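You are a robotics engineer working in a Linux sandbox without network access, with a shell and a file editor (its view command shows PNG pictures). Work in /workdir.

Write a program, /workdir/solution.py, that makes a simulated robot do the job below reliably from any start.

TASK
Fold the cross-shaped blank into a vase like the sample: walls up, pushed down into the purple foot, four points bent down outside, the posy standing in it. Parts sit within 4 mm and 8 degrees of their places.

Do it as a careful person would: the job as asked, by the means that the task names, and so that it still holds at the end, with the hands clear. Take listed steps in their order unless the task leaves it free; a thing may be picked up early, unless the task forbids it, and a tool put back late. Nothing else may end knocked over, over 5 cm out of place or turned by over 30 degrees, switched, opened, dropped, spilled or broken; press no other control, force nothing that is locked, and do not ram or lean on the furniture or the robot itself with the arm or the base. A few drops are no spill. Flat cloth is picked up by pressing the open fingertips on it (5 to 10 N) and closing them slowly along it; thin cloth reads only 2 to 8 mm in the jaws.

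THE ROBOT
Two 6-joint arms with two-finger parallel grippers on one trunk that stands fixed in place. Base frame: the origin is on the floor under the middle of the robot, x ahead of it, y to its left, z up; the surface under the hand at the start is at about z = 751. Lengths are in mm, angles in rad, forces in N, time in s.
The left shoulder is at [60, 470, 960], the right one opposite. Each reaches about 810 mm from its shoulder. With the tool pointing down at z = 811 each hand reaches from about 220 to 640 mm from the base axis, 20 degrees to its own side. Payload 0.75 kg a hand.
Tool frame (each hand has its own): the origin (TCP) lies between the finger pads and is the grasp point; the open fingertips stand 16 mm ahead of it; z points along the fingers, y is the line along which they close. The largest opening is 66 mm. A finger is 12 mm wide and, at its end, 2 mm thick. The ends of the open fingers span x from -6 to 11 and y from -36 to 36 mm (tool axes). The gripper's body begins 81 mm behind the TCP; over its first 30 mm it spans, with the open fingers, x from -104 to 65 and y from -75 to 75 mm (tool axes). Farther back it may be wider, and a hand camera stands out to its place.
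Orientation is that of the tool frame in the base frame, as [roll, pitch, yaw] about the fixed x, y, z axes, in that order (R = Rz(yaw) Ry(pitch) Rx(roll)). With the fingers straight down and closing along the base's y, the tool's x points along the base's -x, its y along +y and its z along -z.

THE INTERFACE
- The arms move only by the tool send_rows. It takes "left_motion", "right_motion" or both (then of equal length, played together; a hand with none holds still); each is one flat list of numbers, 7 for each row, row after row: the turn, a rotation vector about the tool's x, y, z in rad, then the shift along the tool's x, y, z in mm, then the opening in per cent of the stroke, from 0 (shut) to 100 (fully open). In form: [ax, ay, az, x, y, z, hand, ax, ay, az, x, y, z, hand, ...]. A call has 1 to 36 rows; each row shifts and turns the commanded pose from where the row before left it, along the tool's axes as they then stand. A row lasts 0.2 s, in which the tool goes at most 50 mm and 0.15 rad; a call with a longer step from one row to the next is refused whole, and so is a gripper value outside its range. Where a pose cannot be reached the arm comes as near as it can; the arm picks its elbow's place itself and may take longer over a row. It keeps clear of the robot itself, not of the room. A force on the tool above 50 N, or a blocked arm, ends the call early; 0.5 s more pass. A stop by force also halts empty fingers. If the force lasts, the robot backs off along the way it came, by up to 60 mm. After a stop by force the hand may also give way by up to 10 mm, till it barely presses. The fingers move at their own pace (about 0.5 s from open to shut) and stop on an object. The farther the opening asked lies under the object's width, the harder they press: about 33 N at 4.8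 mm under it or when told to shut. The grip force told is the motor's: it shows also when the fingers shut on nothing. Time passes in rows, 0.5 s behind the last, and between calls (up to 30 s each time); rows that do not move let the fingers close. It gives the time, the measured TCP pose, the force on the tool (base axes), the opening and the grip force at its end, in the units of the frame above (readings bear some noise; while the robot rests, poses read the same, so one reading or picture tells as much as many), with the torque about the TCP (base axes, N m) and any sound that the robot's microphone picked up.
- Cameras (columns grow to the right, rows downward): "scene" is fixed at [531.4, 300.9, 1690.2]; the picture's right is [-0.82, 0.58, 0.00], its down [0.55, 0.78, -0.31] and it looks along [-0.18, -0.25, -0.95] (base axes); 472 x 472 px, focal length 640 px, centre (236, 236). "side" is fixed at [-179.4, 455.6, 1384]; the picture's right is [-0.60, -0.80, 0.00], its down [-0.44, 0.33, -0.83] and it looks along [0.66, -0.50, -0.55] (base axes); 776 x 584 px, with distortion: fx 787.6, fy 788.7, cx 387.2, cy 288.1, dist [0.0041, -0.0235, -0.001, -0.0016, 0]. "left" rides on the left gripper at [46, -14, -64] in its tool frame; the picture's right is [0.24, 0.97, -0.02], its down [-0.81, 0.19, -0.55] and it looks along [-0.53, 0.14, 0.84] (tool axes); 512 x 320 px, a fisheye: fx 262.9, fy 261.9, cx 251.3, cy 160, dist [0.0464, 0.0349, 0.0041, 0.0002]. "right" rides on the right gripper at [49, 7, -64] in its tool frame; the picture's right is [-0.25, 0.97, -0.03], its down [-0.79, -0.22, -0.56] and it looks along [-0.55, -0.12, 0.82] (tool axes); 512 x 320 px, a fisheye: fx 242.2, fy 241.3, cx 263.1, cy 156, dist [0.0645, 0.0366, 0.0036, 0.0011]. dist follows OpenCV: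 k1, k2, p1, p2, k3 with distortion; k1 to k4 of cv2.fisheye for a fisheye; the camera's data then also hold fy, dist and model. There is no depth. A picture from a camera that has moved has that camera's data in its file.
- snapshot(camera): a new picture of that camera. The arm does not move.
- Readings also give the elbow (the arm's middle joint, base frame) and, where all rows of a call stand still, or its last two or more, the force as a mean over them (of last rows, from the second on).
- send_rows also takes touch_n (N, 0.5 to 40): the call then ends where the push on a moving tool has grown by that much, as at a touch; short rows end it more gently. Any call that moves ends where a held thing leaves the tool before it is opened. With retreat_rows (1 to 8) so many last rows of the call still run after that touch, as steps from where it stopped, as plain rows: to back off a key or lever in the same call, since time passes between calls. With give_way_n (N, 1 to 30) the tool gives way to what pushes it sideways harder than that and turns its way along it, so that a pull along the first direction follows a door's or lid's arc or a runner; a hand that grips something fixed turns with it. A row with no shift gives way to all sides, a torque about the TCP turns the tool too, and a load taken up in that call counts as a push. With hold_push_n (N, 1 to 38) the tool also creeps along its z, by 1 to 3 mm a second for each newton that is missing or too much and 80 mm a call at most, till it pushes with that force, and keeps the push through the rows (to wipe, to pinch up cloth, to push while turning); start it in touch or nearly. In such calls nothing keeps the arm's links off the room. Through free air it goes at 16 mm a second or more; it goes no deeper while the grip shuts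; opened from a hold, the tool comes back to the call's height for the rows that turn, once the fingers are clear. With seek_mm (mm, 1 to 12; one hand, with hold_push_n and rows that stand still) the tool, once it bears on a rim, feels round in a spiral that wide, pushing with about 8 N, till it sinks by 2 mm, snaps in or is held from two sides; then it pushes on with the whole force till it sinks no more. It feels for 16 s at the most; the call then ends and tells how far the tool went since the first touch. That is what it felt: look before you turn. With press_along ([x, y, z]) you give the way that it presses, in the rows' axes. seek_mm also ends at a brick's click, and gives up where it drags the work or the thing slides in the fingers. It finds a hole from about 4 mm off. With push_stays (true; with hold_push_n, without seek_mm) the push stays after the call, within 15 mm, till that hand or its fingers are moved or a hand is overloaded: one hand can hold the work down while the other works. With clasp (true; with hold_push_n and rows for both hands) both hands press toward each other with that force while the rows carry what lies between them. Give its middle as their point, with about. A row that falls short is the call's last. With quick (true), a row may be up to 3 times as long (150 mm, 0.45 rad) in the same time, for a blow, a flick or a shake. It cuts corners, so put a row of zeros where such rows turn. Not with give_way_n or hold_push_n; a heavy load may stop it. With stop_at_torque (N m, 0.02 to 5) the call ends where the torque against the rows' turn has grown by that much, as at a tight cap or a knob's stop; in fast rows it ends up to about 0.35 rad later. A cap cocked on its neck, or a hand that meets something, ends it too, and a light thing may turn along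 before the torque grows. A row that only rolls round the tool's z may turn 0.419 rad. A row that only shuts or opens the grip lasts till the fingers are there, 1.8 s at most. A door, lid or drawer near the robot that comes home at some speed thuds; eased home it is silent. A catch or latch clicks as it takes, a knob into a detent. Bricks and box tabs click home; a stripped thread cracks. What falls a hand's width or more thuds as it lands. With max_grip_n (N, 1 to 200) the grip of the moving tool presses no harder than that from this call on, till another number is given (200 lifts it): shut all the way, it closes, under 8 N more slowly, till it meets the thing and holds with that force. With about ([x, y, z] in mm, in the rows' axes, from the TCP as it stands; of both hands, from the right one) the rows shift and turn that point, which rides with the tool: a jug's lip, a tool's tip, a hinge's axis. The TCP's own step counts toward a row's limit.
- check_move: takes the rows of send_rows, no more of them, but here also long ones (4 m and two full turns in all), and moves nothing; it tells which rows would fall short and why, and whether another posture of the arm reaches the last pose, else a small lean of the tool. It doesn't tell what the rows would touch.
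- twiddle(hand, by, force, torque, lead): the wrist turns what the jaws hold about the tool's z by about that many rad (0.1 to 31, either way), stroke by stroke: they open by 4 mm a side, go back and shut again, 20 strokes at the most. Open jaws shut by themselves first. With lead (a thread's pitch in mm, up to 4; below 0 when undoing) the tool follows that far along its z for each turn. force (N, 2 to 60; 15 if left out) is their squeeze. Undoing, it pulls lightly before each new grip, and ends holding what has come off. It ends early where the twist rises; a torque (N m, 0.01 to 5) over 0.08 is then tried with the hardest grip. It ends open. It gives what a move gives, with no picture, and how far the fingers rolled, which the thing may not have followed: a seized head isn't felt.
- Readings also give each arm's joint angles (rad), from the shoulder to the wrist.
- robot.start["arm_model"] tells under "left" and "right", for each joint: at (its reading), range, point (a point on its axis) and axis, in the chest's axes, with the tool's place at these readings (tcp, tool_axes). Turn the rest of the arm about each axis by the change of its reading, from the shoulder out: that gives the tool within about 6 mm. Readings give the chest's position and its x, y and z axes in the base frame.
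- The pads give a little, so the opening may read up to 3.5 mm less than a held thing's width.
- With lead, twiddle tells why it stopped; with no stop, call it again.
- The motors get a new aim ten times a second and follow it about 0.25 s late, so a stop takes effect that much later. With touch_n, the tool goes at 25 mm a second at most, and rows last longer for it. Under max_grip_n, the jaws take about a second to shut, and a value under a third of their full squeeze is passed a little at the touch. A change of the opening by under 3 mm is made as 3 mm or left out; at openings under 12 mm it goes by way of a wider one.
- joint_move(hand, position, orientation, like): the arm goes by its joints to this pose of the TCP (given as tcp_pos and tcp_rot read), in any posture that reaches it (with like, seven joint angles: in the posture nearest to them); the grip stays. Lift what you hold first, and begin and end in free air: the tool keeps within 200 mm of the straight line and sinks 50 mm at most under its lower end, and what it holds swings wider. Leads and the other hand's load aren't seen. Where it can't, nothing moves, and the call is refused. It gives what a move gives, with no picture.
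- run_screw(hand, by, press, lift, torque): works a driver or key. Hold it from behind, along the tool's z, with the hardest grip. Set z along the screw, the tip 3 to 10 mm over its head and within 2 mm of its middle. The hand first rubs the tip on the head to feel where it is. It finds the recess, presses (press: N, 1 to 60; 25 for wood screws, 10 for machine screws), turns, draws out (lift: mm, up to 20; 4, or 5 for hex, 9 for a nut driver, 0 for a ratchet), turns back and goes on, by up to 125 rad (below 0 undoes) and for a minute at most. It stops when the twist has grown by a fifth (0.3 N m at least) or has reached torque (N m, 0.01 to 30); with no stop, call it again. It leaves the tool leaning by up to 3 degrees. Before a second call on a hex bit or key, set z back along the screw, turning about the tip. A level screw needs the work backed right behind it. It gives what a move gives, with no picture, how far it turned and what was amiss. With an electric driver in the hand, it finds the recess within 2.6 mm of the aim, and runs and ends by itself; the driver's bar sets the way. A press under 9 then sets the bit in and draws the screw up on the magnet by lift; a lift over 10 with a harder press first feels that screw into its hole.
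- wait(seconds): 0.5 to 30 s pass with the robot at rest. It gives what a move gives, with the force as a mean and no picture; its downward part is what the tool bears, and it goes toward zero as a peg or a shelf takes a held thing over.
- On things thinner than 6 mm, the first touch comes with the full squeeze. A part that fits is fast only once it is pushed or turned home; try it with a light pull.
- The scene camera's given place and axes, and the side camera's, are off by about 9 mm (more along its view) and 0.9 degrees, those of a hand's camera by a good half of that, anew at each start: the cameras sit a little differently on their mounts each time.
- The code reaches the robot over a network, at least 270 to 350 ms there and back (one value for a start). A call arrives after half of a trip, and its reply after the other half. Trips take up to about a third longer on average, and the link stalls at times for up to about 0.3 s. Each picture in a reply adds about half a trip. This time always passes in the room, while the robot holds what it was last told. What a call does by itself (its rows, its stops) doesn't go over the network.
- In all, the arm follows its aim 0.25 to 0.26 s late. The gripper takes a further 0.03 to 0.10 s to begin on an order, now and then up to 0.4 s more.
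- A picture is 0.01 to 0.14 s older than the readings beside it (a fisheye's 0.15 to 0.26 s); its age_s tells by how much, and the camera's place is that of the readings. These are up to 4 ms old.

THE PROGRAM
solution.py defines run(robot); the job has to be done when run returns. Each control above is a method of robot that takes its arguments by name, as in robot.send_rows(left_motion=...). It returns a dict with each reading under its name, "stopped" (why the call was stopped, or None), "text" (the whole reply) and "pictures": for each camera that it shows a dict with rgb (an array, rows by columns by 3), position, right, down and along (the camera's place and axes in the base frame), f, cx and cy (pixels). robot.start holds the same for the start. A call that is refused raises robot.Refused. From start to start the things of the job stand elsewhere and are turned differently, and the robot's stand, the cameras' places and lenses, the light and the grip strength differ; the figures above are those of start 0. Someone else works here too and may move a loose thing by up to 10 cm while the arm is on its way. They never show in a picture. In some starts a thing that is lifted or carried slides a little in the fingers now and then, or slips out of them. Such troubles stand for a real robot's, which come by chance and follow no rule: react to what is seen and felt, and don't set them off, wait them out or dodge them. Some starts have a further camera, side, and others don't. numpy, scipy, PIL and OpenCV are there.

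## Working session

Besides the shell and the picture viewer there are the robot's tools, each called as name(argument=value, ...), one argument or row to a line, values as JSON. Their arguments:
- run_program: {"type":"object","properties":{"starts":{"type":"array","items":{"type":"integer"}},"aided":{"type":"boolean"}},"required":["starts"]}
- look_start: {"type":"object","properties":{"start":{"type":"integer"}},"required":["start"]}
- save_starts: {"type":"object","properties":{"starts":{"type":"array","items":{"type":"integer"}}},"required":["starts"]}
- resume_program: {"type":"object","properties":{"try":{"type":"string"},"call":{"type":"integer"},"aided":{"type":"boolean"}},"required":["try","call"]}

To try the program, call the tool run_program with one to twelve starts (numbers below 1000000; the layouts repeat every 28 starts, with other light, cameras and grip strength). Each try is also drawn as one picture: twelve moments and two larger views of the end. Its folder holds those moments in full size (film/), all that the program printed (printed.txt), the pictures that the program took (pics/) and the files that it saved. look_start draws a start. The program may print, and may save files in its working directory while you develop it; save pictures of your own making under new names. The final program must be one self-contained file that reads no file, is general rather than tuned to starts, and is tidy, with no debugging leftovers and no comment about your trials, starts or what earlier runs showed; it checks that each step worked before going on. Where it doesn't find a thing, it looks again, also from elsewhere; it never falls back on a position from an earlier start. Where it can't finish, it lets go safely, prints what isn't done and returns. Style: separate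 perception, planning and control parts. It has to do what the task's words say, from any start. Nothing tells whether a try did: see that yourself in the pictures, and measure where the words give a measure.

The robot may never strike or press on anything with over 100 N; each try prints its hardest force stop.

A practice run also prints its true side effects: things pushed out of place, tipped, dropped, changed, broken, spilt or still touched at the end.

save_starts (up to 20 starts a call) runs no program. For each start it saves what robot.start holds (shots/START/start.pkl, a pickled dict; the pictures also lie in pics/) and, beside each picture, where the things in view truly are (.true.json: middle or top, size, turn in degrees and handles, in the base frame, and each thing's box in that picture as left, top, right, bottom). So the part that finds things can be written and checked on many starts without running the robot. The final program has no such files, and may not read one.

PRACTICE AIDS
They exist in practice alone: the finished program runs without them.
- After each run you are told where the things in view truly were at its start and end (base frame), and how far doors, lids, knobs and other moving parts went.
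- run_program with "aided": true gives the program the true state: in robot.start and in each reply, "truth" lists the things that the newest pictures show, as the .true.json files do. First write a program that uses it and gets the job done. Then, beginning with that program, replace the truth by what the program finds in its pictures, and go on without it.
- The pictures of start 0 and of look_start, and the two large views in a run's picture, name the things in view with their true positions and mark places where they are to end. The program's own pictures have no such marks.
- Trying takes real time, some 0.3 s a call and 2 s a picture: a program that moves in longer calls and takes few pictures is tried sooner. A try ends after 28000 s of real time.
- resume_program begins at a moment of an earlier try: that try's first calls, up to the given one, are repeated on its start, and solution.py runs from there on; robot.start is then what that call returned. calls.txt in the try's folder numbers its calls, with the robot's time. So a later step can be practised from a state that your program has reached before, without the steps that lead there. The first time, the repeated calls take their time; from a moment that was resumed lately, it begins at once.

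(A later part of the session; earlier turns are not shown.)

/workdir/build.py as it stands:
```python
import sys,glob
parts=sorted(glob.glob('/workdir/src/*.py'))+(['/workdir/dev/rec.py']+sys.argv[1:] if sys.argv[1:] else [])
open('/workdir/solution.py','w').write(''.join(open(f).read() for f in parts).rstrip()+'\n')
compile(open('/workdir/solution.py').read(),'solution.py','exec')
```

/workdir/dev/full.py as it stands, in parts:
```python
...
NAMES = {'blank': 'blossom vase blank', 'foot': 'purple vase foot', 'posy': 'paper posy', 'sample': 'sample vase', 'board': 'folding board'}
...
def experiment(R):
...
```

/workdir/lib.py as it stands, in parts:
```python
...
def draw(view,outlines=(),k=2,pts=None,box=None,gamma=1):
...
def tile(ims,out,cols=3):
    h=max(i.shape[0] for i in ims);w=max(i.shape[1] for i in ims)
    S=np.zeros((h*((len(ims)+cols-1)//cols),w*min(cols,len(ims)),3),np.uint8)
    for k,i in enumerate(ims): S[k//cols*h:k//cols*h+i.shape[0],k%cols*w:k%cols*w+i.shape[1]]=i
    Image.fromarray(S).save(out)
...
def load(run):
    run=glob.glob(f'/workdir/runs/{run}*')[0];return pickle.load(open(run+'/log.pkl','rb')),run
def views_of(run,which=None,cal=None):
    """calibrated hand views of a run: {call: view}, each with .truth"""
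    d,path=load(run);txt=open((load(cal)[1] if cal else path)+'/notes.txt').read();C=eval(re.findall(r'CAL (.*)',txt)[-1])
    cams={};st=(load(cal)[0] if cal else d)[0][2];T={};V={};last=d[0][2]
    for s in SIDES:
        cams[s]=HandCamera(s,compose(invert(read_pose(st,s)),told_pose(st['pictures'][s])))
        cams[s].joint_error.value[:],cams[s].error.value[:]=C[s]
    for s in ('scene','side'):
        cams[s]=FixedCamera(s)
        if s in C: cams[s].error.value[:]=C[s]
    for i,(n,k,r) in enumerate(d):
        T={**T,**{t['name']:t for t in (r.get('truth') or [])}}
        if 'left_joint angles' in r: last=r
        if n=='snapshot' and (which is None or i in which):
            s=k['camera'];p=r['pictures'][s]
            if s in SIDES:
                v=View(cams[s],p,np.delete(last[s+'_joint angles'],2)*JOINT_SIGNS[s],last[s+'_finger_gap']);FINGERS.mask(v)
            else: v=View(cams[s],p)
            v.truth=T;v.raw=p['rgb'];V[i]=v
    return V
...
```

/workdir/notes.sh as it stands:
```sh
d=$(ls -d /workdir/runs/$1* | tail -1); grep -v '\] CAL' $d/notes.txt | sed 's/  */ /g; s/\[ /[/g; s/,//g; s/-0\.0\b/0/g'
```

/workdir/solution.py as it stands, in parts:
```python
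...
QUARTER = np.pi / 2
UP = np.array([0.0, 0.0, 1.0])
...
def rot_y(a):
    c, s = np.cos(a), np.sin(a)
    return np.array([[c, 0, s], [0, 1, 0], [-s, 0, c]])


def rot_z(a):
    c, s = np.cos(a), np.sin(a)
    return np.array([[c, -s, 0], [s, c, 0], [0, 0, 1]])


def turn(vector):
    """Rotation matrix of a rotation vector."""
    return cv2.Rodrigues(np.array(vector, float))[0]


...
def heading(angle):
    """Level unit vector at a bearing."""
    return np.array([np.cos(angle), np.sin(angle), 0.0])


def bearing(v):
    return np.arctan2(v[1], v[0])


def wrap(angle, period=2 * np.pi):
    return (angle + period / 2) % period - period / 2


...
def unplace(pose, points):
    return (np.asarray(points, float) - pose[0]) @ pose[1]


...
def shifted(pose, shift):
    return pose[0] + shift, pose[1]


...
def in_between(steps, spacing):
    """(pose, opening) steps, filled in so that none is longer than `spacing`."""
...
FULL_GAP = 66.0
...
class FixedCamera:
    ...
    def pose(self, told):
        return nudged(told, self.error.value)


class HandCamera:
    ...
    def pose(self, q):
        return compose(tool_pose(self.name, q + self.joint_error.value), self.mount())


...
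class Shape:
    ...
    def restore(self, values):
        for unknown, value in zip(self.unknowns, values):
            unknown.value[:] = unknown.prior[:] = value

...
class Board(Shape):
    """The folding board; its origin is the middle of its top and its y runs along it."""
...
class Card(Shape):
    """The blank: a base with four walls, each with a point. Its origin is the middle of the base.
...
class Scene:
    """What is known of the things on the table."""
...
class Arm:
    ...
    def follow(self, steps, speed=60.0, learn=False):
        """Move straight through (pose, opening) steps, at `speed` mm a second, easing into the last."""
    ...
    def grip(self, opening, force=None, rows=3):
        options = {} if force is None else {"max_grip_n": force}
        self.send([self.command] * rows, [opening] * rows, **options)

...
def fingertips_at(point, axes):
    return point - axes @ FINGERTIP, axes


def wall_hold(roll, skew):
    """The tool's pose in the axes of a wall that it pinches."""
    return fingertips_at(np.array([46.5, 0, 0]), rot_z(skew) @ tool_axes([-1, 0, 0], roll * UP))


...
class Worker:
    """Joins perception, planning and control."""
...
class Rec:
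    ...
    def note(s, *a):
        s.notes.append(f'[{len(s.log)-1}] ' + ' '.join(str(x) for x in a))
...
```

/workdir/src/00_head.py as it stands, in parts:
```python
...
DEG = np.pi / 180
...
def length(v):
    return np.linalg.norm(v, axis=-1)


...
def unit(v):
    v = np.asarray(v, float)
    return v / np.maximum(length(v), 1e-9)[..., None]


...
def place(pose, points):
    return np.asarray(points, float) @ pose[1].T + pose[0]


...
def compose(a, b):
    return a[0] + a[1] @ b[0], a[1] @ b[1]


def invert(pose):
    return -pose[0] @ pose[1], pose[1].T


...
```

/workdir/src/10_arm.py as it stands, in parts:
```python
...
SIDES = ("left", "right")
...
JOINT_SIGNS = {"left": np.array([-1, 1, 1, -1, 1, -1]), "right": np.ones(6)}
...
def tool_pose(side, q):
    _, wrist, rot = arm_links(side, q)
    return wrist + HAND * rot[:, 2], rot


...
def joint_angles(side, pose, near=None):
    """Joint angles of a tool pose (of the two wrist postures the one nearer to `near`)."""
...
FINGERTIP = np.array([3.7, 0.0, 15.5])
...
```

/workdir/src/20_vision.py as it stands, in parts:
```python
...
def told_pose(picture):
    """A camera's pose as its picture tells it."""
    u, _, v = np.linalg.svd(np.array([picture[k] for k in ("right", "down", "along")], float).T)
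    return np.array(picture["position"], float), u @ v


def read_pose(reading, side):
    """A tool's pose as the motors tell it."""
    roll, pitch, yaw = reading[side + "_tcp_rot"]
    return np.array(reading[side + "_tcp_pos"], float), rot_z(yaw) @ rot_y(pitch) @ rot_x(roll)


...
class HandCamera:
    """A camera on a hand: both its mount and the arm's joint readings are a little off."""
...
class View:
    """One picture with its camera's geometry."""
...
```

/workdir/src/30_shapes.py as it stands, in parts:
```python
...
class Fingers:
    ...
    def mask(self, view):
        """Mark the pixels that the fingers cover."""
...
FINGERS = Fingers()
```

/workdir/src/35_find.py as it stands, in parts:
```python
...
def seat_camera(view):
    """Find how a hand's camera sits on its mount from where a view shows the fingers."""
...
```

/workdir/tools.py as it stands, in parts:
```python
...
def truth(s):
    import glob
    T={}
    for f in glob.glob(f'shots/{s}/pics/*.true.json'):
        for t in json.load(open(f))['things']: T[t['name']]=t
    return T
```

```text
Not done: walls up; blank set in the foot; blank pushed down; four points bent down; posy standing in the vase.

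start 20: the program ran to its end; ended at 1226 s after 406 calls; force stops 0; side effects: none; picture: runs/023_start20/film.png
truly, at the start (base frame, mm): purple vase foot middle [445.0, 176.0, 781.0], turned -159.0 degrees; blossom vase blank middle [341.0, 290.0, 793.0], turned -69.0 degrees; paper posy middle [331.0, -18.0, 849.0], turned -62.0 degrees; sample vase middle [433.0, -98.0, 860.0], turned -84.0 degrees; folding board middle [355.0, 140.0, 774.0], turned -84.0 degrees; blossom vase blank right point middle [380.0, 187.0, 793.0], turned to -0.0 degrees (shut -122.0, open 0.0); blossom vase blank back point middle [445.0, 330.0, 793.0], turned to -0.0 degrees (shut -122.0, open 0.0); blossom vase blank back wall middle [400.0, 313.0, 793.0], turned to -0.1 degrees (shut 90.0, open 0.0); blossom vase blank left wall middle [319.0, 349.0, 793.0], turned to -0.2 degrees (shut 90.0, open 0.0); blossom vase blank left point middle [301.0, 394.0, 793.0], turned to -0.0 degrees (shut -122.0, open 0.0); blossom vase blank right wall middle [363.0, 231.0, 793.0], turned to -0.2 degrees (shut 90.0, open 0.0); blossom vase blank front point middle [237.0, 251.0, 793.0], turned to -0.0 degrees (shut -122.0, open 0.0); crumpled green paper ball middle [488.0, 444.0, 767.0], turned -34.0 degrees; blossom vase blank front wall middle [282.0, 268.0, 793.0], turned to -0.1 degrees (shut 90.0, open 0.0); beige paper flower middle [681.0, 322.0, 812.0], turned -47.0 degrees; red origami paper middle [526.0, 565.0, 755.0], its own corners [[439.0, 626.0, 755.0], [465.0, 478.0, 758.0], [613.0, 504.0, 755.0], [587.0, 651.0, 758.0]], 100% lying open
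truly, at the end (base frame, mm): purple vase foot middle [423.0, 124.0, 781.0], turned -175.0 degrees; blossom vase blank middle [389.0, 304.0, 789.0], turned 13.0 degrees; paper posy middle [331.0, -19.0, 849.0], turned -62.0 degrees; blossom vase blank left point middle [443.0, 316.0, 874.0], turned to -0.0 degrees (shut -122.0, open 0.0); blossom vase blank back point middle [364.0, 412.0, 789.0], turned to -0.0 degrees (shut -122.0, open 0.0); blossom vase blank left wall middle [410.0, 308.0, 840.0], turned to 56.4 degrees (shut 90.0, open 0.0); blossom vase blank back wall middle [375.0, 365.0, 789.0], turned to -0.3 degrees (shut 90.0, open 0.0); blossom vase blank front wall middle [431.0, 274.0, 796.0], turned to 71.1 degrees (shut 90.0, open 0.0); crumpled green paper ball middle [488.0, 444.0, 767.0], turned -34.0 degrees; blossom vase blank right wall middle [430.0, 313.0, 763.0], turned to 78.7 degrees (shut 90.0, open 0.0); blossom vase blank front point middle [478.0, 269.0, 805.0], turned to -0.0 degrees (shut -122.0, open 0.0); blossom vase blank right point middle [477.0, 324.0, 763.0], turned to -0.0 degrees (shut -122.0, open 0.0); red origami paper middle [526.0, 565.0, 755.0], its own corners [[439.0, 626.0, 755.0], [465.0, 478.0, 758.0], [613.0, 504.0, 755.0], [587.0, 651.0, 758.0]], 100% lying open; wooden plaque middle [528.0, -333.0, 757.0], turned -41.0 degrees; wooden plaque middle [584.0, -512.0, 757.0], turned -46.0 degrees; folding board middle [355.0, 140.0, 774.0], turned -84.0 degrees
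truly, parts that move: blossom vase blank right point turns from -122 (shut) to 0 (open) degrees: -0 at the start, -0 to -0 on the way, -0 at the end; blossom vase blank back point turns from -122 (shut) to 0 (open) degrees: -0 at the start, -0 to -0 on the way, -0 at the end; blossom vase blank back wall turns from 90 (shut) to 0 (open) degrees: -0.1 at the start, -0.3 to 1.3 on the way, -0.3 at the end; blossom vase blank left wall turns from 90 (shut) to 0 (open) degrees: -0.2 at the start, -0.2 to 110.9 on the way, 56.4 at the end; blossom vase blank left point turns from -122 (shut) to 0 (open) degrees: -0 at the start, -0 to -0 on the way, -0 at the end; blossom vase blank right wall turns from 90 (shut) to 0 (open) degrees: -0.2 at the start, -1.6 to 135.5 on the way, 78.7 at the end; blossom vase blank front point turns from -122 (shut) to 0 (open) degrees: -0 at the start, -0 to -0 on the way, -0 at the end; blossom vase blank front wall turns from 90 (shut) to 0 (open) degrees: -0.1 at the start, -0.7 to 124.4 on the way, 71.1 at the end
Setback: the left arm stopped: out of reach.
Setback: the left arm stopped: out of reach.
Setback: the left arm stopped: out of reach.
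Setback: the left arm stopped: out of reach.
Setback: the left arm stopped: out of reach.
Setback: the left arm stopped: out of reach.
Setback: the left arm stopped: out of reach.
Setback: the left arm stopped: out of reach.
Setback: the left arm stopped: out of reach.
Setback: the left arm stopped: out of reach.
Setback: the left arm stopped: out of reach.
Setback: the left arm stopped: out of reach.
Setback: the left arm stopped: out of reach.
Setback: the left arm stopped: out of reach.
Setback: the left arm stopped: out of reach.
Setback: the left arm stopped: out of reach.
Not done: walls up; blank set in the foot; blank pushed down; four points bent down; posy standing in the vase.
```

```bash
cd /workdir; bash notes.sh 023_start4 | cut -c1-190 | head -40
```

```text
[18] calview right 0.4
[22] #0 loc 0.85 sample [402.9 -309.4 759.9] y-94 t0.9 ERR [-5.3 -1.1 0.4] y-0 T0
[22] #1 loc 0.97 foot [463.8 -92.0 760.1] y-143 t0.5 ERR [-4.1 -1.1 0.6] y-0 T0
[22] #2 loc 0.86 posy [321.5 -155.7 760.4] y-130 t0.2 ERR [-3.8 -1.6 0.4] y0 T0
[37] calview left 0.63
[39] calview left 0.66
[43] cal board [368.2 -61.3 760.3] y-4 t0.0 ERR [-4.8 -1.3 0.3] y-0 T0
[43] cal blank [382.9 89.5 791.0] y2 t0.1 b[0 0 0 0 0 0 0 0] ERR [-3.1 -1.5 1.0] y-1 T0 B[0 0 0 0 0 0 0 0]
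[43] cal foot [462.9 -92.8 760.8] y-143 t0.6 ERR [-5.0 -1.9 1.3] y-0 T0
[43] cal posy [321.1 -156.8 760.6] y-130 t0.1 ERR [-4.3 -2.7 0.6] y-0 T0
[49] AT right Carry [50 12 92 -1 77 1]
[56] shut 4.2 14.4
[60] #3 loc 0.84 posy [297.0 -188.5 777.5] y-128 t1.9 ERR [-5.5 -2.7 1.4] y2 T1
[76] #4 loc 0.92 posy [294.7 -193.1 760.6] y-131 t0.1 ERR [-4.7 -2.2 0.6] y0 T0
[80] AT right Carry [43 49 54 -6 78 8]
[87] shut 7.3 18.6
[91] #5 loc 1.00 foot [427.5 -99.2 770.6] y-158 t0.9 ERR [-5.5 -1.9 1.1] y-0 T1
[106] #6 loc 1.00 foot [431.3 -97.8 761.3] y-158 t0.7 ERR [-4.9 -1.9 1.8] y-0 T0
[113] AT left Fold [-11 24 128 -86 58 57]
[116] shut 0.2 23.1
[128] #7 loc 0.81 blank [388.4 90.2 791.0] y77 t0.4 b[0 60 0 -1 2 1 -1 0] ERR [-3.6 -1.8 1.0] y-0 T0 B[0 60 1 0 0 0 0 0]
[134] AT left Fold [-10 34 105 -67 70 46]
[137] shut 0.2 23.2
[149] #8 loc 0.71 blank [386.8 90.0 790.8] y167 t0.2 b[60 62 0 0 0 5 -2 2] ERR [-3.2 -1.0 0.8] y-0 T0 B[60 59 0 -1 0 0 0 0]
[155] AT left Fold [-10 34 106 -67 69 47]
[158] shut 0.2 22.2
[170] #9 loc 0.69 blank [388.9 90.1 790.4] y-103 t0.2 b[62 57 0 64 9 -1 2 0] ERR [-4.1 -0.9 0.4] y-1 T0 B[60 58 0 64 0 0 0 0]
[174] AT left Fold [-10 34 106 -68 69 47]
[177] shut 0.2 22.7
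[189] #10 loc 0.86 blank [392.4 133.0 786.3] y76 t84.2 b[85 62 52 57 4 -1 0 2] ERR [-3.6 -2.0 0.3] y-1 T85 B[85 62 51 57 0 0 0 0]
[189] SETBACK neither arm has a free way to the blank
[194] SETBACK neither arm has a free way to the blank
[196] SETBACK neither arm has a free way to the blank
[198] SETBACK neither arm has a free way to the blank
[200] SETBACK neither arm has a free way to the blank
[202] SETBACK neither arm has a free way to the blank
[204] cpu 44
[206] END | blank [396 135 786] y-13 t85 | foot [436 -96 778] y112 t0 | posy [296 -188 846] y-131 t0 | wall 51.1 56.9 85.2 62.4 | point -0.3 0 0 0.0
```

```bash
cd /workdir && cat > tr.py <<'EOF'
from lib import *
d,p=load(sys.argv[1]);a,b=map(int,sys.argv[2:4])
for i in range(a,b+1):
    n,k,r=d[i]
    s=[x for x in SIDES if x+'_motion' in k]
    o=f'{i} {n} {k.get("camera","")}'
    if s:
        s=s[0];m=np.reshape(k[s+'_motion'],(-1,7));P=read_pose(r,s)
        o+=f'{s[0]} n{len(m)} t{r["time"]:.0f} p{P[0].round().astype(int).tolist()} z{P[1][:,2].round(2).tolist()} q{(np.delete(r[s+"_joint angles"],2)*JOINT_SIGNS[s]/DEG).round().astype(int).tolist()} g{r[s+"_finger_gap"]} F{np.round(r[s+"_ft_force"]).astype(int).tolist()} {r["stopped"] or ""}'
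        x=[l for l in r['text'].split('\n') if not re.match(r'(left|right)_|time|chest|Truth|truth',l)]
        o+=' '+' '.join(x)[:int(sys.argv[4]) if sys.argv[4:] else 0]
    T={t['name']:t for t in (r.get('truth') or [])}
    if 'blossom vase blank' in T: t=T['blossom vase blank'];o+=f" card{t['centre']} t{t['tilt']}"
    print(o.replace(', ',' '))
EOF
python tr.py 023_start4 174 189 120; ls runs/023_start4/film
```

```text
174 snapshot side card[393.0 91.0 790.0] t0
175 send_rows l n15 t470 p[419 163 811] z[-0.16 -0.92 -0.37] q[-18 43 104 -84 68 56] g65.8 F[-6 3 5]  left joints allow a turn about the tool's z of: [1.92 -4.014] card[393.0 91.0 790.0] t0
176 send_rows l n12 t474 p[422 175 824] z[-0.16 -0.95 -0.25] q[-15 45 104 -87 75 59] g14.8 F[-6 1 5]  left joints allow a turn about the tool's z of: [1.92 -4.014] card[392.0 80.0 794.0] t13
177 send_rows l n3 t475 p[423 175 824] z[-0.17 -0.95 -0.25] q[-15 45 104 -87 75 59] g0.2 F[-6 1 5]  left joints allow a turn about the tool's z of: [1.92 -4.014] card[392.0 79.0 796.0] t16
178 send_rows l n26 t481 p[391 94 860] z[0.05 0.21 -0.98] q[-52 41 67 10 80 -42] g0.2 F[-7 7 8]  left joints allow a turn about the tool's z of: [3.665 -2.269] card[388.0 90.0 793.0] t8
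179 wait  card[392.0 101.0 802.0] t41
180 send_rows l n12 t493 p[407 141 857] z[-0.06 -0.39 -0.92] q[-35 26 97 -28 50 -6] g0.2 F[9 -6 -2]  left joints allow a turn about the tool's z of: [3.142 -2.967] card[392.0 106.0 809.0] t65
181 send_rows l n3 t495 p[407 140 857] z[-0.06 -0.4 -0.91] q[-35 26 97 -28 50 -6] g56.4 F[10 -7 -3]  left joints allow a turn about the tool's z of: [3.142 -2.967] card[396.0 122.0 786.0] t25
182 send_rows l n10 t498 p[405 166 927] z[-0.08 -0.4 -0.91] q[-32 18 95 -26 61 -8] g56.4 F[1 -1 -6]  left joints allow a turn about the tool's z of: [3.142 -2.793] card[396.0 135.0 786.0] t85
183 send_rows l n6 t500 p[330 174 936] z[0.02 -0.45 -0.89] q[-38 3 116 -28 47 8] g56.4 F[8 -5 0]  left joints allow a turn about the tool's z of: [2.793 -3.142] card[396.0 135.0 786.0] t85
184 send_rows l n3 t502 p[330 172 936] z[0.01 -0.46 -0.89] q[-38 3 116 -29 47 8] g66.0 F[7 -5 0]  left joints allow a turn about the tool's z of: [2.793 -3.142] card[396.0 135.0 786.0] t85
185 snapshot left card[396.0 135.0 786.0] t85
186 send_rows l n16 t506 p[322 37 944] z[-0.02 0.41 -0.91] q[-63 57 23 11 122 -57] g66.0 F[-7 15 -4]  left joints allow a turn about the tool's z of: [4.014 -1.92] card[396.0 135.0 786.0] t85
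187 snapshot left card[396.0 135.0 786.0] t85
188 snapshot scene card[396.0 135.0 786.0] t85
189 snapshot side card[396.0 135.0 786.0] t85
00_0s.png
01_38s.png
02_72s.png
03_137s.png
04_197s.png
05_251s.png
06_291s.png
07_375s.png
08_466s.png
09_525s.png
10_527s.png
11_530s.png
```

```bash
cd /workdir && cat > fs.py <<'EOF'
from lib import *
for run in sorted(glob.glob('runs/'+sys.argv[1]+'*')):
    d,p=load(run[5:]+'/'); N=open(p+'/notes.txt').read();o=run[14:]+': '
    def card(i):
        T={t['name']:t for t in (d[i][2].get('truth') or [])}.get('blossom vase blank');return (np.array(T['centre']),T['tilt']) if T else (np.zeros(3),-1)
    for i,s in re.findall(r'\[(\d+)\] AT (\w+) Fold',N)[:5]:
        i=int(i);w=[j for j in range(i,min(i+8,len(d))) if d[j][0]=='wait']
        if not w: o+='-- | ';continue
        w=w[0];z=read_pose(d[w-2][2],s)[1][:,2];u=unit(z*[1,1,0])
        o+=' '.join(f'{(card(j)[0]-card(i)[0])@u:.0f}/{card(j)[1]}' for j in range(w-4,w+4))+' | '
    print(o)
EOF
python fs.py 023
```

```text
Traceback (most recent call last):
  File "/workdir/fs.py", line 3, in <module>
    d,p=load(run[5:]+'/'); N=open(p+'/notes.txt').read();o=run[14:]+': '
        ~~~~^^^^^^^^^^^^^
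  File "/workdir/lib.py", line 24, in load
    run=glob.glob(f'/workdir/runs/{run}*')[0];return pickle.load(open(run+'/log.pkl','rb')),run
                                                                 ~~~~^^^^^^^^^^^^^^^^^^^^^
FileNotFoundError: [Errno 2] No such file or directory: '/workdir/runs/023_start10/film/log.pkl'
```

```bash
cd /workdir && sed -i "s|run=glob.glob(f'/workdir/runs/{run}\*')\[0\]|run=sorted(glob.glob(f'/workdir/runs/{run}*'))[0]|" lib.py && sed -i "s|+'/')|)|" fs.py && sed -i 's/| tail -1/| head -1/' notes.sh && python fs.py 023
```

```text
10: 6/0 9/13 11/13 2/4 -2/3 3/1 3/0 3/0 | 0/0 6/12 7/15 4/3 2/5 2/3 2/0 2/0 | 0/0 8/12 9/16 -6/24 -5/21 -2/13 -1/0 -1/0 | 0/0 13/12 13/15 -11/36 -11/36 -14/64 -29/22 -43/82 | 
11: 
12: 0/0 1/12 1/15 -3/1 -3/1 -7/1 -7/0 -7/0 | 10/0 16/11 17/14 17/4 10/4 -4/90 -5/31 -9/82 | 
13: 5/0 7/12 8/14 -2/9 -3/8 -6/23 -7/0 -7/0 | 0/0 5/11 6/13 5/3 6/0 4/7 3/0 3/0 | 0/0 1/11 2/14 1/2 1/2 -0/3 -0/0 -0/0 | 0/0 0/12 1/15 4/3 4/3 3/8 1/0 1/0 | 
16: 0/0 1/12 2/16 -1/0 -1/0 -4/1 -4/0 -4/0 | 
20: 0/0 1/12 2/14 -2/4 -3/5 -8/26 -8/0 -8/0 | 0/0 2/11 3/12 2/19 2/19 1/14 2/0 2/0 | 2/0 3/11 3/13 -2/30 -1/30 1/33 4/14 4/79 | 
3: 3/0 5/13 6/16 -2/1 -3/2 -1/0 -1/0 -1/0 | 5/0 24/14 24/14 62/12 62/12 -7/15 -29/1 -29/1 | 0/0 15/13 17/15 -22/53 -22/53 -2/91 -3/35 3/8 | 0/0 -1/12 -1/16 -3/4 -3/4 -1/9 -2/0 -2/0 | 0/0 0/0 1/1 1/0 1/0 3/5 3/0 3/0 | 
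4: 2/0 3/13 4/16 -3/1 -3/1 -0/3 -0/0 -0/0 | 0/0 4/13 5/15 -1/1 -1/1 1/2 1/0 1/0 | 0/0 5/12 6/15 -2/7 -3/7 -1/0 -1/0 -1/0 | 0/0 11/13 12/16 2/8 -10/41 -15/65 -31/25 -44/85 | 
5: 0/0 1/11 1/14 -2/1 -3/1 -4/5 -4/0 -4/0 | 0/0 3/12 4/15 2/0 2/0 2/1 2/0 2/0 | 2/0 6/13 7/16 5/0 3/0 -1/0 -1/0 -1/0 | 0/0 5/12 6/16 4/1 3/1 2/1 2/0 2/0 | 
6: 6/0 18/11 18/14 -17/58 -18/58 1/90 1/20 28/19 | 0/0 3/11 3/15 16/20 19/19 -5/2 -84/0 -84/0 | 1/0 56/18 56/16 72/16 72/16 16/19 26/6 26/6 | 0/0 0/0 0/1 1/0 1/0 -0/1 -0/0 -0/0 | 7/0 72/25 72/25 72/25 72/25 72/25 72/25 72/25 | 
8: 0/0 3/12 4/14 -1/2 -2/1 -2/0 -2/0 -2/0 | 0/0 9/12 10/15 -9/36 -9/37 2/95 1/25 1/35 | 3/0 4/12 5/15 -6/5 -7/4 -6/2 -5/0 -5/0 | 8/0 9/11 10/13 -7/32 -7/32 -3/42 -21/22 -42/76 | 
9: 1/0 3/12 3/14 -2/6 -2/6 -6/11 -6/0 -6/0 | 0/0 3/11 4/13 2/10 2/10 0/11 1/0 1/0 | 1/0 1/11 2/15 3/1 3/1 1/2 2/0 2/0 | 1/0 1/11 2/14 3/0 3/0 1/4 1/0 1/0 | 
```

```bash
cd /workdir && cat > nn.sh <<'EOF'
# compact notes: run from to
bash notes.sh $1 | awk -v a=${2:-0} -v b=${3:-9999} '{n=substr($1,2,length($1)-2)+0; if(n>=a&&n<=b) print}' | sed -E 's/([0-9]{3})\.[0-9]/\1/g; s/ 0 0 0 0\]/]/g; s/ERR /E/; s/y-0 /y0 /g; s/^\[([0-9]+)\]/\1/; s/blank/B/; s/ loc / /' | cut -c1-170
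EOF
bash nn.sh 023_start5 185 420; echo; bash nn.sh 023_start13 170 260
```

```text
189 #10 0.93 B [388 111 779] y-96 t0.5 b[59 57 61 59 3 1 1 2] E[0.2 -0.8 0.3] y0 T0 B[59 56 60 59]
193 AT left Carry [-25 15 107 -36 53 2]
196 shut 0.0 33.0
200 #11 0.89 B [435 -95.9 794] y-90 t7.0 b[56 56 56 59 -7 -1 2 4] E[-0.7 -1.9 -1.1] y1 T8 B[59 56 53 59]
214 #12 1.00 foot [433 -94.0 749] y-91 t1.2 E[-0.9 -0.9 1.8] y0 T0
214 #13 0.88 B [433 -95.3 779] y-91 t0.1 b[57 56 54 58 -3 -2 2 2] E[-1.3 -1.3 -0.2] y0 T0 B[59 56 54 59]
219 AT right Press [46 38 60 0 82 -88]
231 sunk [1.0 1.0 1.1]
239 #14 1.00 foot [445 -144 748] y-105 t1.5 E[-0.8 -2.0 1.0] y0 T0
239 #15 0.88 B [446 -145 773] y-105 t0.6 b[82 82 77 78 -2 -3 -3 4] E[0 -2.5 -1.0] y0 T0 B[83 83 78 78 0 0 0 1]
245 #16 0.96 foot [445 -145 748] y-106 t0.7 E[-0.8 -1.7 1.1] y-1 T0
245 #17 0.87 B [445 -145 772] y-105 t0.3 b[81 82 77 78 -3 -2 -1 2] E[-0.5 -2.3 -1.2] y0 T0 B[83 83 78 78 0 0 0 1]
255 AT right Press [40 33 70 0 76 -34]
274 sunk [0.9 -0.6 6.9]
282 #18 1.00 foot [446 -140 748] y-105 t0.5 E[-1.2 -1.9 0.7] y1 T0
282 #19 0.79 B [448 -138 751] y-105 t1.7 b[87 89 88 86 1 -3 1 0] E[0.9 0 -1.3] y1 T0 B[89 90 88 88 0 0 1 0]
287 AT right Bend [41 36 70 0 75 -34]
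296 shut 1.9 33.0
305 #20 1.00 foot [447 -141 747] y-105 t0.3 E[-1.1 -1.7 0.4] y0 T0
305 #21 0.84 B [448 -141 752] y-105 t0.3 b[88 88 87 88 3 14 -3 102] E[0.2 -1.9 -0.9] y0 T0 B[89 88 88 89 0 16 1 108]
312 AT right Bend [41 35 70 0 74 -34]
321 shut 1.9 33.0
330 #22 1.00 foot [445 -142 747] y-105 t0.3 E[-0.3 -1.9 0.1] y1 T0
330 #23 0.81 B [446 -142 752] y-106 t0.5 b[88 88 88 87 4 106 -2 103] E[-0.1 -2.3 -1.0] y0 T0 B[89 89 89 88 0 108 1 108]
335 AT right Bend [41 34 72 0 74 -124]
344 shut 1.9 33.2
353 #24 1.00 foot [447 -144 748] y-106 t0.7 E[-1.0 -2.2 0.5] y0 T0
353 #25 0.88 B [445 -143 751] y-106 t1.4 b[88 88 87 87 13 102 106 107] E[-2.4 -1.8 -1.2] y0 T0 B[89 89 88 88 13 108 108 108]
353 SETBACK neither arm has a free way to the B
355 SETBACK the right arm stopped: out of reach
355 SETBACK neither arm has a free way to the B
361 SETBACK neither arm has a free way to the B
364 SETBACK neither arm has a free way to the B
367 SETBACK neither arm has a free way to the B
370 SETBACK neither arm has a free way to the B
373 SETBACK neither arm has a free way to the B
385 AT right Carry [49 5 104 0 71 40]
392 shut 4.2 16.1
396 #26 0.78 posy [441 -146 859] y7 t1.2 E[-0.4 -1.5 0.2] y-1 T1
413 #27 0.94 foot [447 -144 748] y-106 t0.8 E[-0.9 -2.3 0.8] y0 T0
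413 #28 0.80 B [445 -144 751] y-106 t1.4 b[88 88 87 88 11 101 102 106] E[-2.5 -2.3 -1.6] y0 T0 B[89 89 88 88 13 108 107 108]
413 #29 0.75 posy [448 -144 752] y10 t0.5 E[-0.4 -1.0 -0.6] y-1 T0
414 cpu 62
416 END | B [448 -142 753] y164 t0 | foot [448 -142 766] y74 t0 | posy [449 -148 839] y11 t0 | wall 88.2 88.0 89.0 89.3 | point -107 -107 -13.4 -107

174 AT left Fold [-2 22 133 -78 63 61]
177 shut 0.0 32.8
189 #10 0.90 B [354 138 792] y90 t0.1 b[58 61 57 57 1 1 3 2] E[0.0 1.2 -1.8] y0 T0 B[58 61 57 57]
195 AT left Carry [-23 4 122 -42 47 4]
198 shut 0.0 32.6
202 #11 0.95 B [412 -76.7 807] y104 t6.6 b[58 60 56 57 1 1 -3 -3] E[-0.5 1.3 -1.4] y1 T7 B[51 61 57 57]
216 #12 1.00 foot [411 -76.5 761] y-167 t0.9 E[1.0 1.7 -1.6] y0 T0
216 #13 0.88 B [411 -76.7 793] y104 t1.1 b[52 60 56 57 1 1 -3 -1] E[0.6 1.3 -1.5] y1 T1 B[52 61 57 57]
225 AT right Press [49 37 59 0 83 -99]
243 sunk [-0.6 0.6 2.1]
252 #14 0.99 foot [493 -113 750] y-159 t0.6 E[2.3 1.2 -4.6] y1 T0
252 #15 LOST 0.29 B [493 -114 773] y111 t1.4 b[80 80 80 80 1 1 -3 -1] E[-76.9 17.9 -15.1] y-29 T66 B[59 66 58 58 1 1 0 -1]
```

```bash
cd /workdir && cat > tr.py <<'EOF'
from lib import *
d,p=load(sys.argv[1]);C=eval(re.findall(r'CAL (.*)',open(p+'/notes.txt').read())[-1]) if 'CAL' in open(p+'/notes.txt').read() else None
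for i in eval('np.r_['+sys.argv[2]+']'):
    n,k,r=d[i];w=sys.argv[3] if sys.argv[3:] else 'c'
    s=[x for x in SIDES if x+'_motion' in k]
    o=f'{i} {k.get("camera","") or n[:1]}'
    if s:
        s=s[0];m=np.reshape(k[s+'_motion'],(-1,7));q=joint_angles(s,read_pose(r,s),np.delete(r[s+"_joint angles"],2)*JOINT_SIGNS[s]);P=tool_pose(s,q+(C[s][0] if C else 0))
        o+=f'{s[0]}{len(m)} tip{place(P,FINGERTIP).round().astype(int).tolist()} g{r[s+"_finger_gap"]:.0f} {(r["stopped"] or "")[:60]}'
        if 'q' in w: o+=f'q{(q/DEG).round().astype(int).tolist()}'
        if 'F' in w: o+=f'F{np.round(r[s+"_ft_force"]).astype(int).tolist()}'
        if 'x' in w: o+=' '+' '.join(l for l in r['text'].split('\n') if not re.match(r'(left|right)(_| joints allow)|time|chest|Truth|truth',l))[:330]
    T={t['name']:t for t in (r.get('truth') or [])}
    for c,nm in (('c','blossom vase blank'),('f','purple vase foot'),('p','paper posy'),('s','sample vase')):
        if c in w and nm in T: t=T[nm];o+=f" {c}{[int(x) for x in t['centre']]} y{t['yaw']:.0f} t{t['tilt']}"
    for c,nm in (('w','wall'),('o','point')):
        if c in w: o+=' '+c+str([round(T.get(f'blossom vase blank {x} {nm}',{'now':999})['now']) for x in ('right','back','left','front')])
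    print(o.replace(', ',' '))
EOF
python tr.py 023_start5 220:236 cfw; python tr.py 023_start13 226,230,234,238,241:248 cfwF
```

```text
220 sr13 tip[434 -94 786] g0  c[435 -94 780] y179 t0 f[435 -93 766] y89 t0 w[59 59 56 54]
221 sr2 tip[434 -94 783] g0  c[435 -94 780] y179 t0 f[435 -93 766] y89 t0 w[59 59 56 54]
222 sr2 tip[433 -95 779] g0  c[435 -94 778] y179 t0 f[435 -93 766] y89 t0 w[64 65 60 60]
223 sr2 tip[434 -94 777] g0  c[435 -93 777] y179 t0 f[435 -93 766] y89 t0 w[66 66 67 67]
224 sr2 tip[434 -94 777] g0  c[435 -93 776] y179 t0 f[435 -93 766] y89 t0 w[67 67 71 70]
225 sr2 tip[434 -94 774] g0  c[435 -93 774] y179 t0 f[435 -93 766] y89 t0 w[78 83 83 78]
226 sr2 tip[434 -94 774] g0  c[435 -93 773] y179 t0 f[435 -93 766] y89 t0 w[78 82 82 78]
227 sr2 tip[435 -93 773] g0  c[436 -93 773] y179 t0 f[435 -92 766] y89 t0 w[78 83 83 78]
228 sr2 tip[435 -93 774] g0  c[436 -92 773] y179 t0 f[436 -92 767] y89 t0 w[78 83 83 78]
229 sr2 tip[435 -93 774] g0  c[436 -92 773] y179 t0 f[436 -92 766] y89 t0 w[78 83 83 78]
230 sr2 tip[435 -93 773] g0  c[436 -92 773] y178 t0 f[435 -92 766] y88 t0 w[78 83 83 78]
231 sr2 tip[435 -93 773] g0  c[436 -92 773] y178 t0 f[435 -92 766] y88 t0 w[78 83 83 78]
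232 sr15 tip[435 -92 901] g0  c[436 -91 900] y178 t0 f[436 -90 893] y88 t0 w[78 83 83 78]
233 sr5 tip[445 -144 933] g0  c[446 -142 932] y165 t1 f[446 -142 924] y75 t0 w[78 83 83 78]
234 sr3 tip[444 -146 934] g66  c[446 -143 774] y165 t0 f[446 -143 766] y75 t0 w[78 83 83 78]
235 right c[446 -143 774] y165 t0 f[446 -143 766] y75 t0 w[78 83 83 78]
226 sr13 tip[413 -76 802] g0 F[1 2 4] c[411 -78 795] y-167 t1 f[411 -78 782] y103 t0 w[61 57 57 52]
230 sr2 tip[410 -78 795] g0 F[-9 -9 2] c[411 -78 795] y-167 t1 f[411 -78 782] y103 t0 w[61 57 57 53]
234 sr2 tip[412 -77 791] g0 F[-4 -5 5] c[412 -77 792] y-167 t0 f[412 -77 782] y103 t0 w[68 67 67 68]
238 sr2 tip[412 -76 787] g0 F[5 5 14] c[412 -76 788] y-167 t0 f[412 -76 782] y103 t0 w[78 82 83 79]
241 sr2 tip[412 -76 788] g0 F[4 6 19] c[412 -76 789] y-166 t0 f[412 -76 782] y104 t0 w[78 82 83 79]
242 sr2 tip[411 -76 786] g0 F[0 0 18] c[412 -76 787] y-166 t0 f[412 -76 782] y104 t0 w[79 82 83 80]
243 sr2 tip[411 -76 787] g0 F[2 4 20] c[412 -76 788] y-166 t0 f[412 -76 782] y104 t0 w[78 82 83 79]
244 sr14 tip[412 -79 911] g0 F[0 0 -4] c[411 -78 912] y-167 t1 f[411 -78 904] y103 t1 w[78 82 83 79]
245 sl4 tip[286 475 1052] g66 F[-6 1 -5] c[411 -78 912] y-167 t1 f[411 -78 904] y103 t1 w[78 82 83 79]
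246 sr6 tip[471 -116 940] g0 F[-14 -10 -4] c[566 -126 827] y-90 t99 f[491 -115 774] y110 t0 w[67 60 67 61]
247 sr3 tip[472 -116 940] g66 F[-14 -10 -4] c[570 -132 789] y-130 t66 f[491 -115 774] y110 t0 w[66 58 58 59]
```

```bash
cd /workdir && bash nn.sh 023_start11 0 45; echo; bash nn.sh 023_start16 100 175; echo; for s in 12 20 8; do bash nn.sh 023_start$s | grep -B2 -m1 SETBACK; done
```

```text
17 calview right 0.25
19 calview right 0.23
22 calview right 0.24
22 #0 0.95 sample [442 -312 750] y-89 t2.1 E[4.2 -3.0 1.9] y-1 T0
22 #1 1.00 foot [326 -108 751] y-187 t0.2 E[6.0 -2.2 3.0] y-1 T0
22 #2 0.93 posy [468 -81.8 750] y124 t0.4 E[6.1 -5.2 1.4] y1 T0
24 calview right 0.3
26 calview right 0.22
28 calview right 0.2
31 SETBACK the right arm could not be calibrated

106 #6 1.00 foot [389 -181 763] y-94 t0.5 E[5.3 -4.6 1.8] y-1 T0
114 AT left Fold [-24 31 111 -80 59 45]
117 shut 0.0 32.9
129 #7 0.94 B [359 4.2 794] y5 t1.1 b[0 63 0 -2 -1 3 -2 0] E[10.1 -2.8 2.2] y-1 T0 B[0 62 0 -1]
135 AT left Carry [-45 15 104 -26 42 146]
140 shut 0.0 32.9
144 #8 0.96 B [358 -0.1 799] y3 t11.4 b[1 53 -1 -3 2 3 -3 -1] E[10.1 -3.1 0.5] y-1 T14 B[0 49 0 -1]
144 SETBACK the way of the left arm leads out of its reach
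156 #9 0.92 B [357 -0.1 792] y3 t0.2 b[0 52 -1 0 0 1 -3 1] E[9.4 -4.1 0.8] y-1 T0 B[0 52 0 -1]
163 AT left Carry [-39 15 112 -50 37 -6]
169 shut 0.0 33.4
173 #10 0.92 B [358 -1.1 806] y3 t3.5 b[0 48 -1 -2 1 7 -3 1] E[9.2 -3.1 1.5] y-1 T4 B[0 48 0 -1]

68 #3 0.98 foot [425 -79.9 768] y-171 t3.9 E[1.3 -4.2 1.1] y1 T3
82 #4 0.99 foot [422 -79.3 753] y-173 t0.4 E[1.8 -4.2 0.6] y-1 T0
83 SETBACK the right arm stopped: out of reach
10 SETBACK the left arm stopped: out of reach
161 shut 0.0 33.1
165 #9 0.78 B [406 171 793] y162 t10.3 b[91 54 9 -1 2 7 1 -5] E[1.0 6.1 0.0] y1 T15 B[92 49 0 -1]
169 SETBACK the way of the left arm leads out of its reach
```

```bash
cd /workdir && python tr.py 023_start20 8:11 qx; python tr.py 023_start12 79,83 qx; bash nn.sh 023_start8 | grep -B7 -m1 'passed its' | cut -c1-120; cat > t.py <<'EOF'
from lib import *
d,p=load('023_start11');st=d[0][2];s='right'
cam=HandCamera(s,compose(invert(read_pose(st,s)),told_pose(st['pictures'][s])));ims=[]
for i in (17,19,24):
    last=[x[2] for x in d[:i] if 'left_joint angles' in x[2]][-1]
    v=View(cam,d[i][2]['pictures'][s],np.delete(last[s+'_joint angles'],2)*JOINT_SIGNS[s],last[s+'_finger_gap'])
    if i==17: seat_camera(v);print(cam.error.value)
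    FINGERS.mask(v);ims+=[draw(v,k=1),(255*np.dstack([v.maps['lilac'],v.maps['board'],v.maps['table']])).astype(np.uint8)]
tile(ims,'v/a.png',2)
EOF
python t.py
```

```text
8 sl9 tip[296 281 1035] g66 q[-24 -4 101 -23 93 -23] 
9 left
10 sl32 tip[132 417 1000] g66 q[-113 -44 144 24 108 -12] left hand out of reach approached as far as the arm can: row 26 (row 26: the arm would meet the robot's body; short by 5.0 mm and 0.07 rad)
79 sr28 tip[412 -10 876] g66 q[61 65 17 -23 103 149] 
83 sr23 tip[413 -9 881] g66 q[61 65 16 -24 103 149] right hand out of reach approached as far as the arm can: row 1 (row 1: joint 2 at its end (1 is at the shoulder); short by 6.0 mm and 0.0 rad)
441 shut 1.7 33.0
450 #33 0.98 foot [341 -20.3 754] y-152 t2.2 E[4.6 3.0 -1.1] y1 T0
450 #34 0.92 B [339 -20.7 761] y-63 t1.0 b[92 87 85 89 106 106 105 106] E[3.8 3.3 1.9] y0 T1 B[92 87 86 90 107 107 107 1
456 AT right Press [58 40 60 0 80 30]
469 sunk [0.4 0.8 3.4]
479 #35 0.48 foot [478 -263 743] y-109 t2.5 E[116 -188 -165] y9 T26
479 #36 LOST 0.22 B [478 -263 747] y-20 t4.5 b[88 88 88 88 106 106 105 106] E[122 -189 -168] y8 T26 B[87 87 89 90 107 10
501 SETBACK the right arm stopped: stopped in row 16 (right hand): the force on the tool passed its limit at 50 N (the r
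[-1.08 -0.94  1.23 -0.   -0.    0.01]
```

View /workdir/v/a.png

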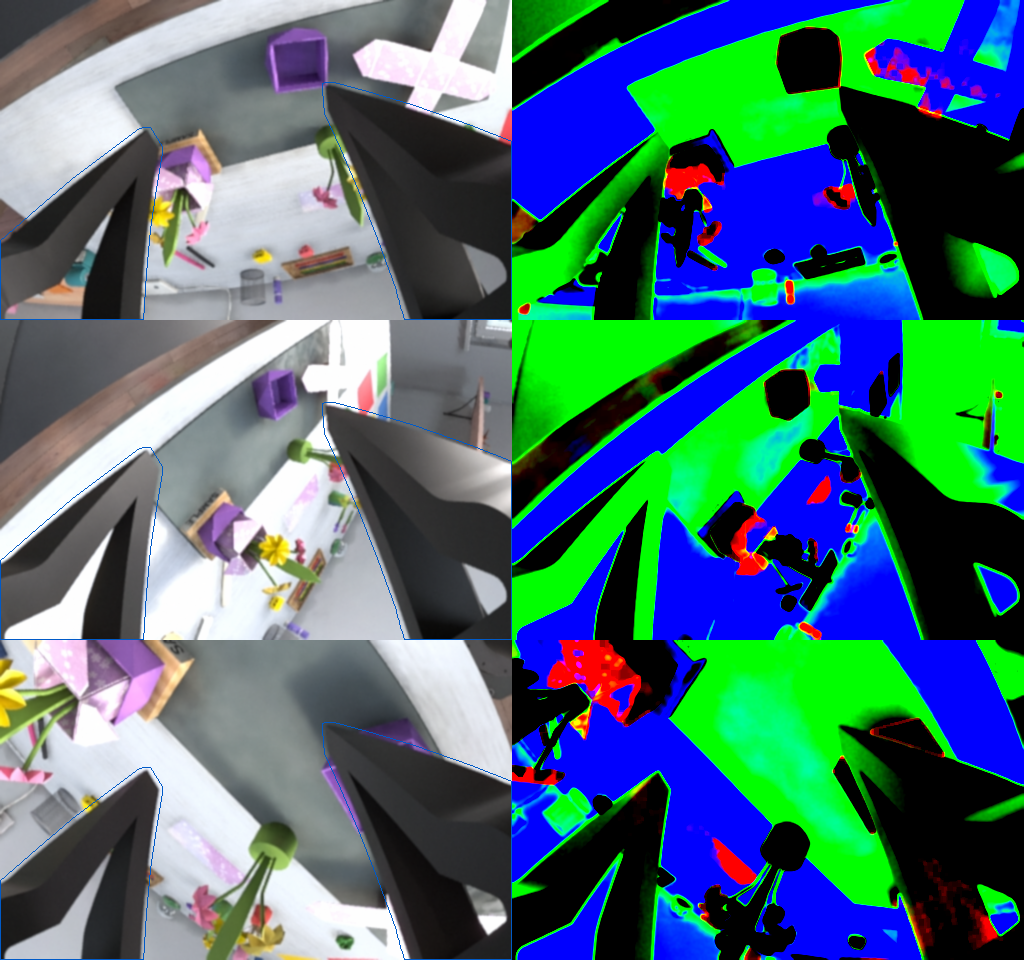

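```bash
cd /workdir && cat > mkres.py <<'EOF'
"""python mkres.py RUN CALL experiment.py : builds solution.py for resume_program; experiment defines trial(W,R)"""
from lib import *
import subprocess
d,p=load(sys.argv[1]);call=int(sys.argv[2]);txt=open(p+'/notes.txt').read();C=eval(re.findall(r'CAL (.*)',txt)[-1]);st=d[0][2]
cmd={s:read_pose(st,s) for s in SIDES};op={s:66 for s in SIDES}
for n,k,r in d[1:call+1]:
    for s in SIDES:
        if s+'_motion' in k:
            for row in np.reshape(k[s+'_motion'],(-1,7)): cmd[s]=compose(cmd[s],(row[3:6],turn(row[:3])));op[s]=float(row[6]*.66)
            if r['stopped'] or 'out of reach' in r['text']: cmd[s]=read_pose(r,s)
F=[f for f in pickle.load(open(p+'/fits.pkl','rb')) if max(f[2])<=call][-1];S={k:[np.array(x).tolist() for x in v] if k!='stand' else v.tolist() for k,v in F[0].items()}
L=lambda P:[np.array(x).tolist() for x in P]
data=dict(C=C,cmd={s:L(cmd[s]) for s in SIDES},op=op,S=S,mount={s:L(compose(invert(read_pose(st,s)),told_pose(st['pictures'][s]))) for s in SIDES})
open('/tmp/res.py','w').write('DATA='+repr(data)+'''
def job_run(R):
    R.start = dict(R.wait(seconds=0.5)); R.start['pictures'] = {'side': 1} if 'side' in DATA['C'] else {}
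    W = Worker(R); A = lambda P: tuple(np.array(x) for x in P)
    for s, a in W.rig.arms.items():
        a.command = A(DATA['cmd'][s]); a.opening = DATA['op'][s]; a.camera.told_mount = A(DATA['mount'][s])
        a.camera.joint_error.value[:], a.camera.error.value[:] = DATA['C'][s]
    for c in W.rig.cameras: c.error.value[:] = DATA['C'][c.name]
    R.note('CAL', DATA['C'])
    S = W.scene = Scene(Board(), Card()); S.stand = np.array(DATA['S']['stand']); W.calibrated = True
    for t in (S.board, S.card, S.foot, S.posy, S.sample): t.restore(DATA['S'][t.NAME])
    trial(W, R)
def tru(R, n='blank'):
    t = R.truth[NAMES[n]]; return np.array(t['centre']), t['yaw'], t['tilt']
def hinges(R, k='wall'): return [round(R.truth[f'blossom vase blank {w} {k}']['now']) for w in ('right', 'back', 'left', 'front')]
''')
subprocess.run(['python','build.py','dev/full.py','/tmp/res.py',sys.argv[3]])
EOF
cat > dev/x1.py <<'EOF'
def trial(W, R):
    S = W.scene; arm = W.rig.arms['left']; home = arm.pose()
    roll = 1 if home[1][2, 1] > 0 else -1
    off = np.array([-3.6, -1.2, 0.8])
    def setup():
        c, y, t = tru(R); out0 = bearing(-home[1][:, 2]); out = out0 + wrap(y * DEG - out0, QUARTER)
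        hold = wall_hold(roll, 0)
        def under(radius, height, pitch, gap=FULL_GAP, side=0):
            slope = rot_z(out) @ rot_y(-pitch * DEG)
            tip = c + off + radius * heading(out) + height * UP + gap / 2 * slope[:, 2] + side * slope[:, 1]
            return fingertips_at(tip, slope @ hold[1]), gap
        def say():
            p, y2, t = tru(R); lo = unplace((c + off, rot_z(out)), place(arm.pose(), FINGERTIP - [0, roll * arm.gap / 2, 0]))
            return f'({lo[0]:.0f},{lo[2]:.0f},g{arm.gap:.0f}){(c - p) @ heading(out):.0f}/{t}'
        return under, say, c
    def back(under, c0, c):
        d = (c0 - tru(R)[0]) * [1, 1, 0]
        f = lambda *a: (shifted(under(*a)[0], d), under(*a)[1])
        arm.follow([f(70, 25, 15, 0)], 25); arm.follow([f(72, 0, 15, 66), f(90, -14, 20, 66)], 200); arm.follow([f(145, -15, 28)], 50)
    c0 = tru(R)[0]
    for name in ('fine', 'same', 'fast', 'openlift', 'fast2'):
        under, say, c = setup(); o = [name]
        if name == 'fine': arm.follow([under(145, -15, 28)], 50)
        arm.follow([under(145, -15, 28), under(115, -18, 25), under(70, -18, 22)], 50, learn=True); o.append(say())
        close = [under(70, -3, 20), under(70, 10, 18, 50), under(70, 18, 15, 14)]
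        if name == 'fine':
            for s in in_between([under(70, -18, 22)] + close, 5)[1:]: arm.follow([s], 50); o.append(say())
        if name == 'same': arm.follow(close, 25)
        if name == 'fast': arm.follow([under(70, 0, 15, 66), under(70, 25, 15, 0)], 200)
        if name == 'openlift': arm.follow([under(78, -7, 15)], 25); o.append(say())
        if name == 'fast2': arm.follow([under(70, -7, 15)], 25); o.append(say())
        o.append(say()); arm.grip(0, 200); o.append(say()); print(*o); back(under, c0, c)
EOF
python mkres.py 023_start4 174 dev/x1.py
```

```text
(no output)
```

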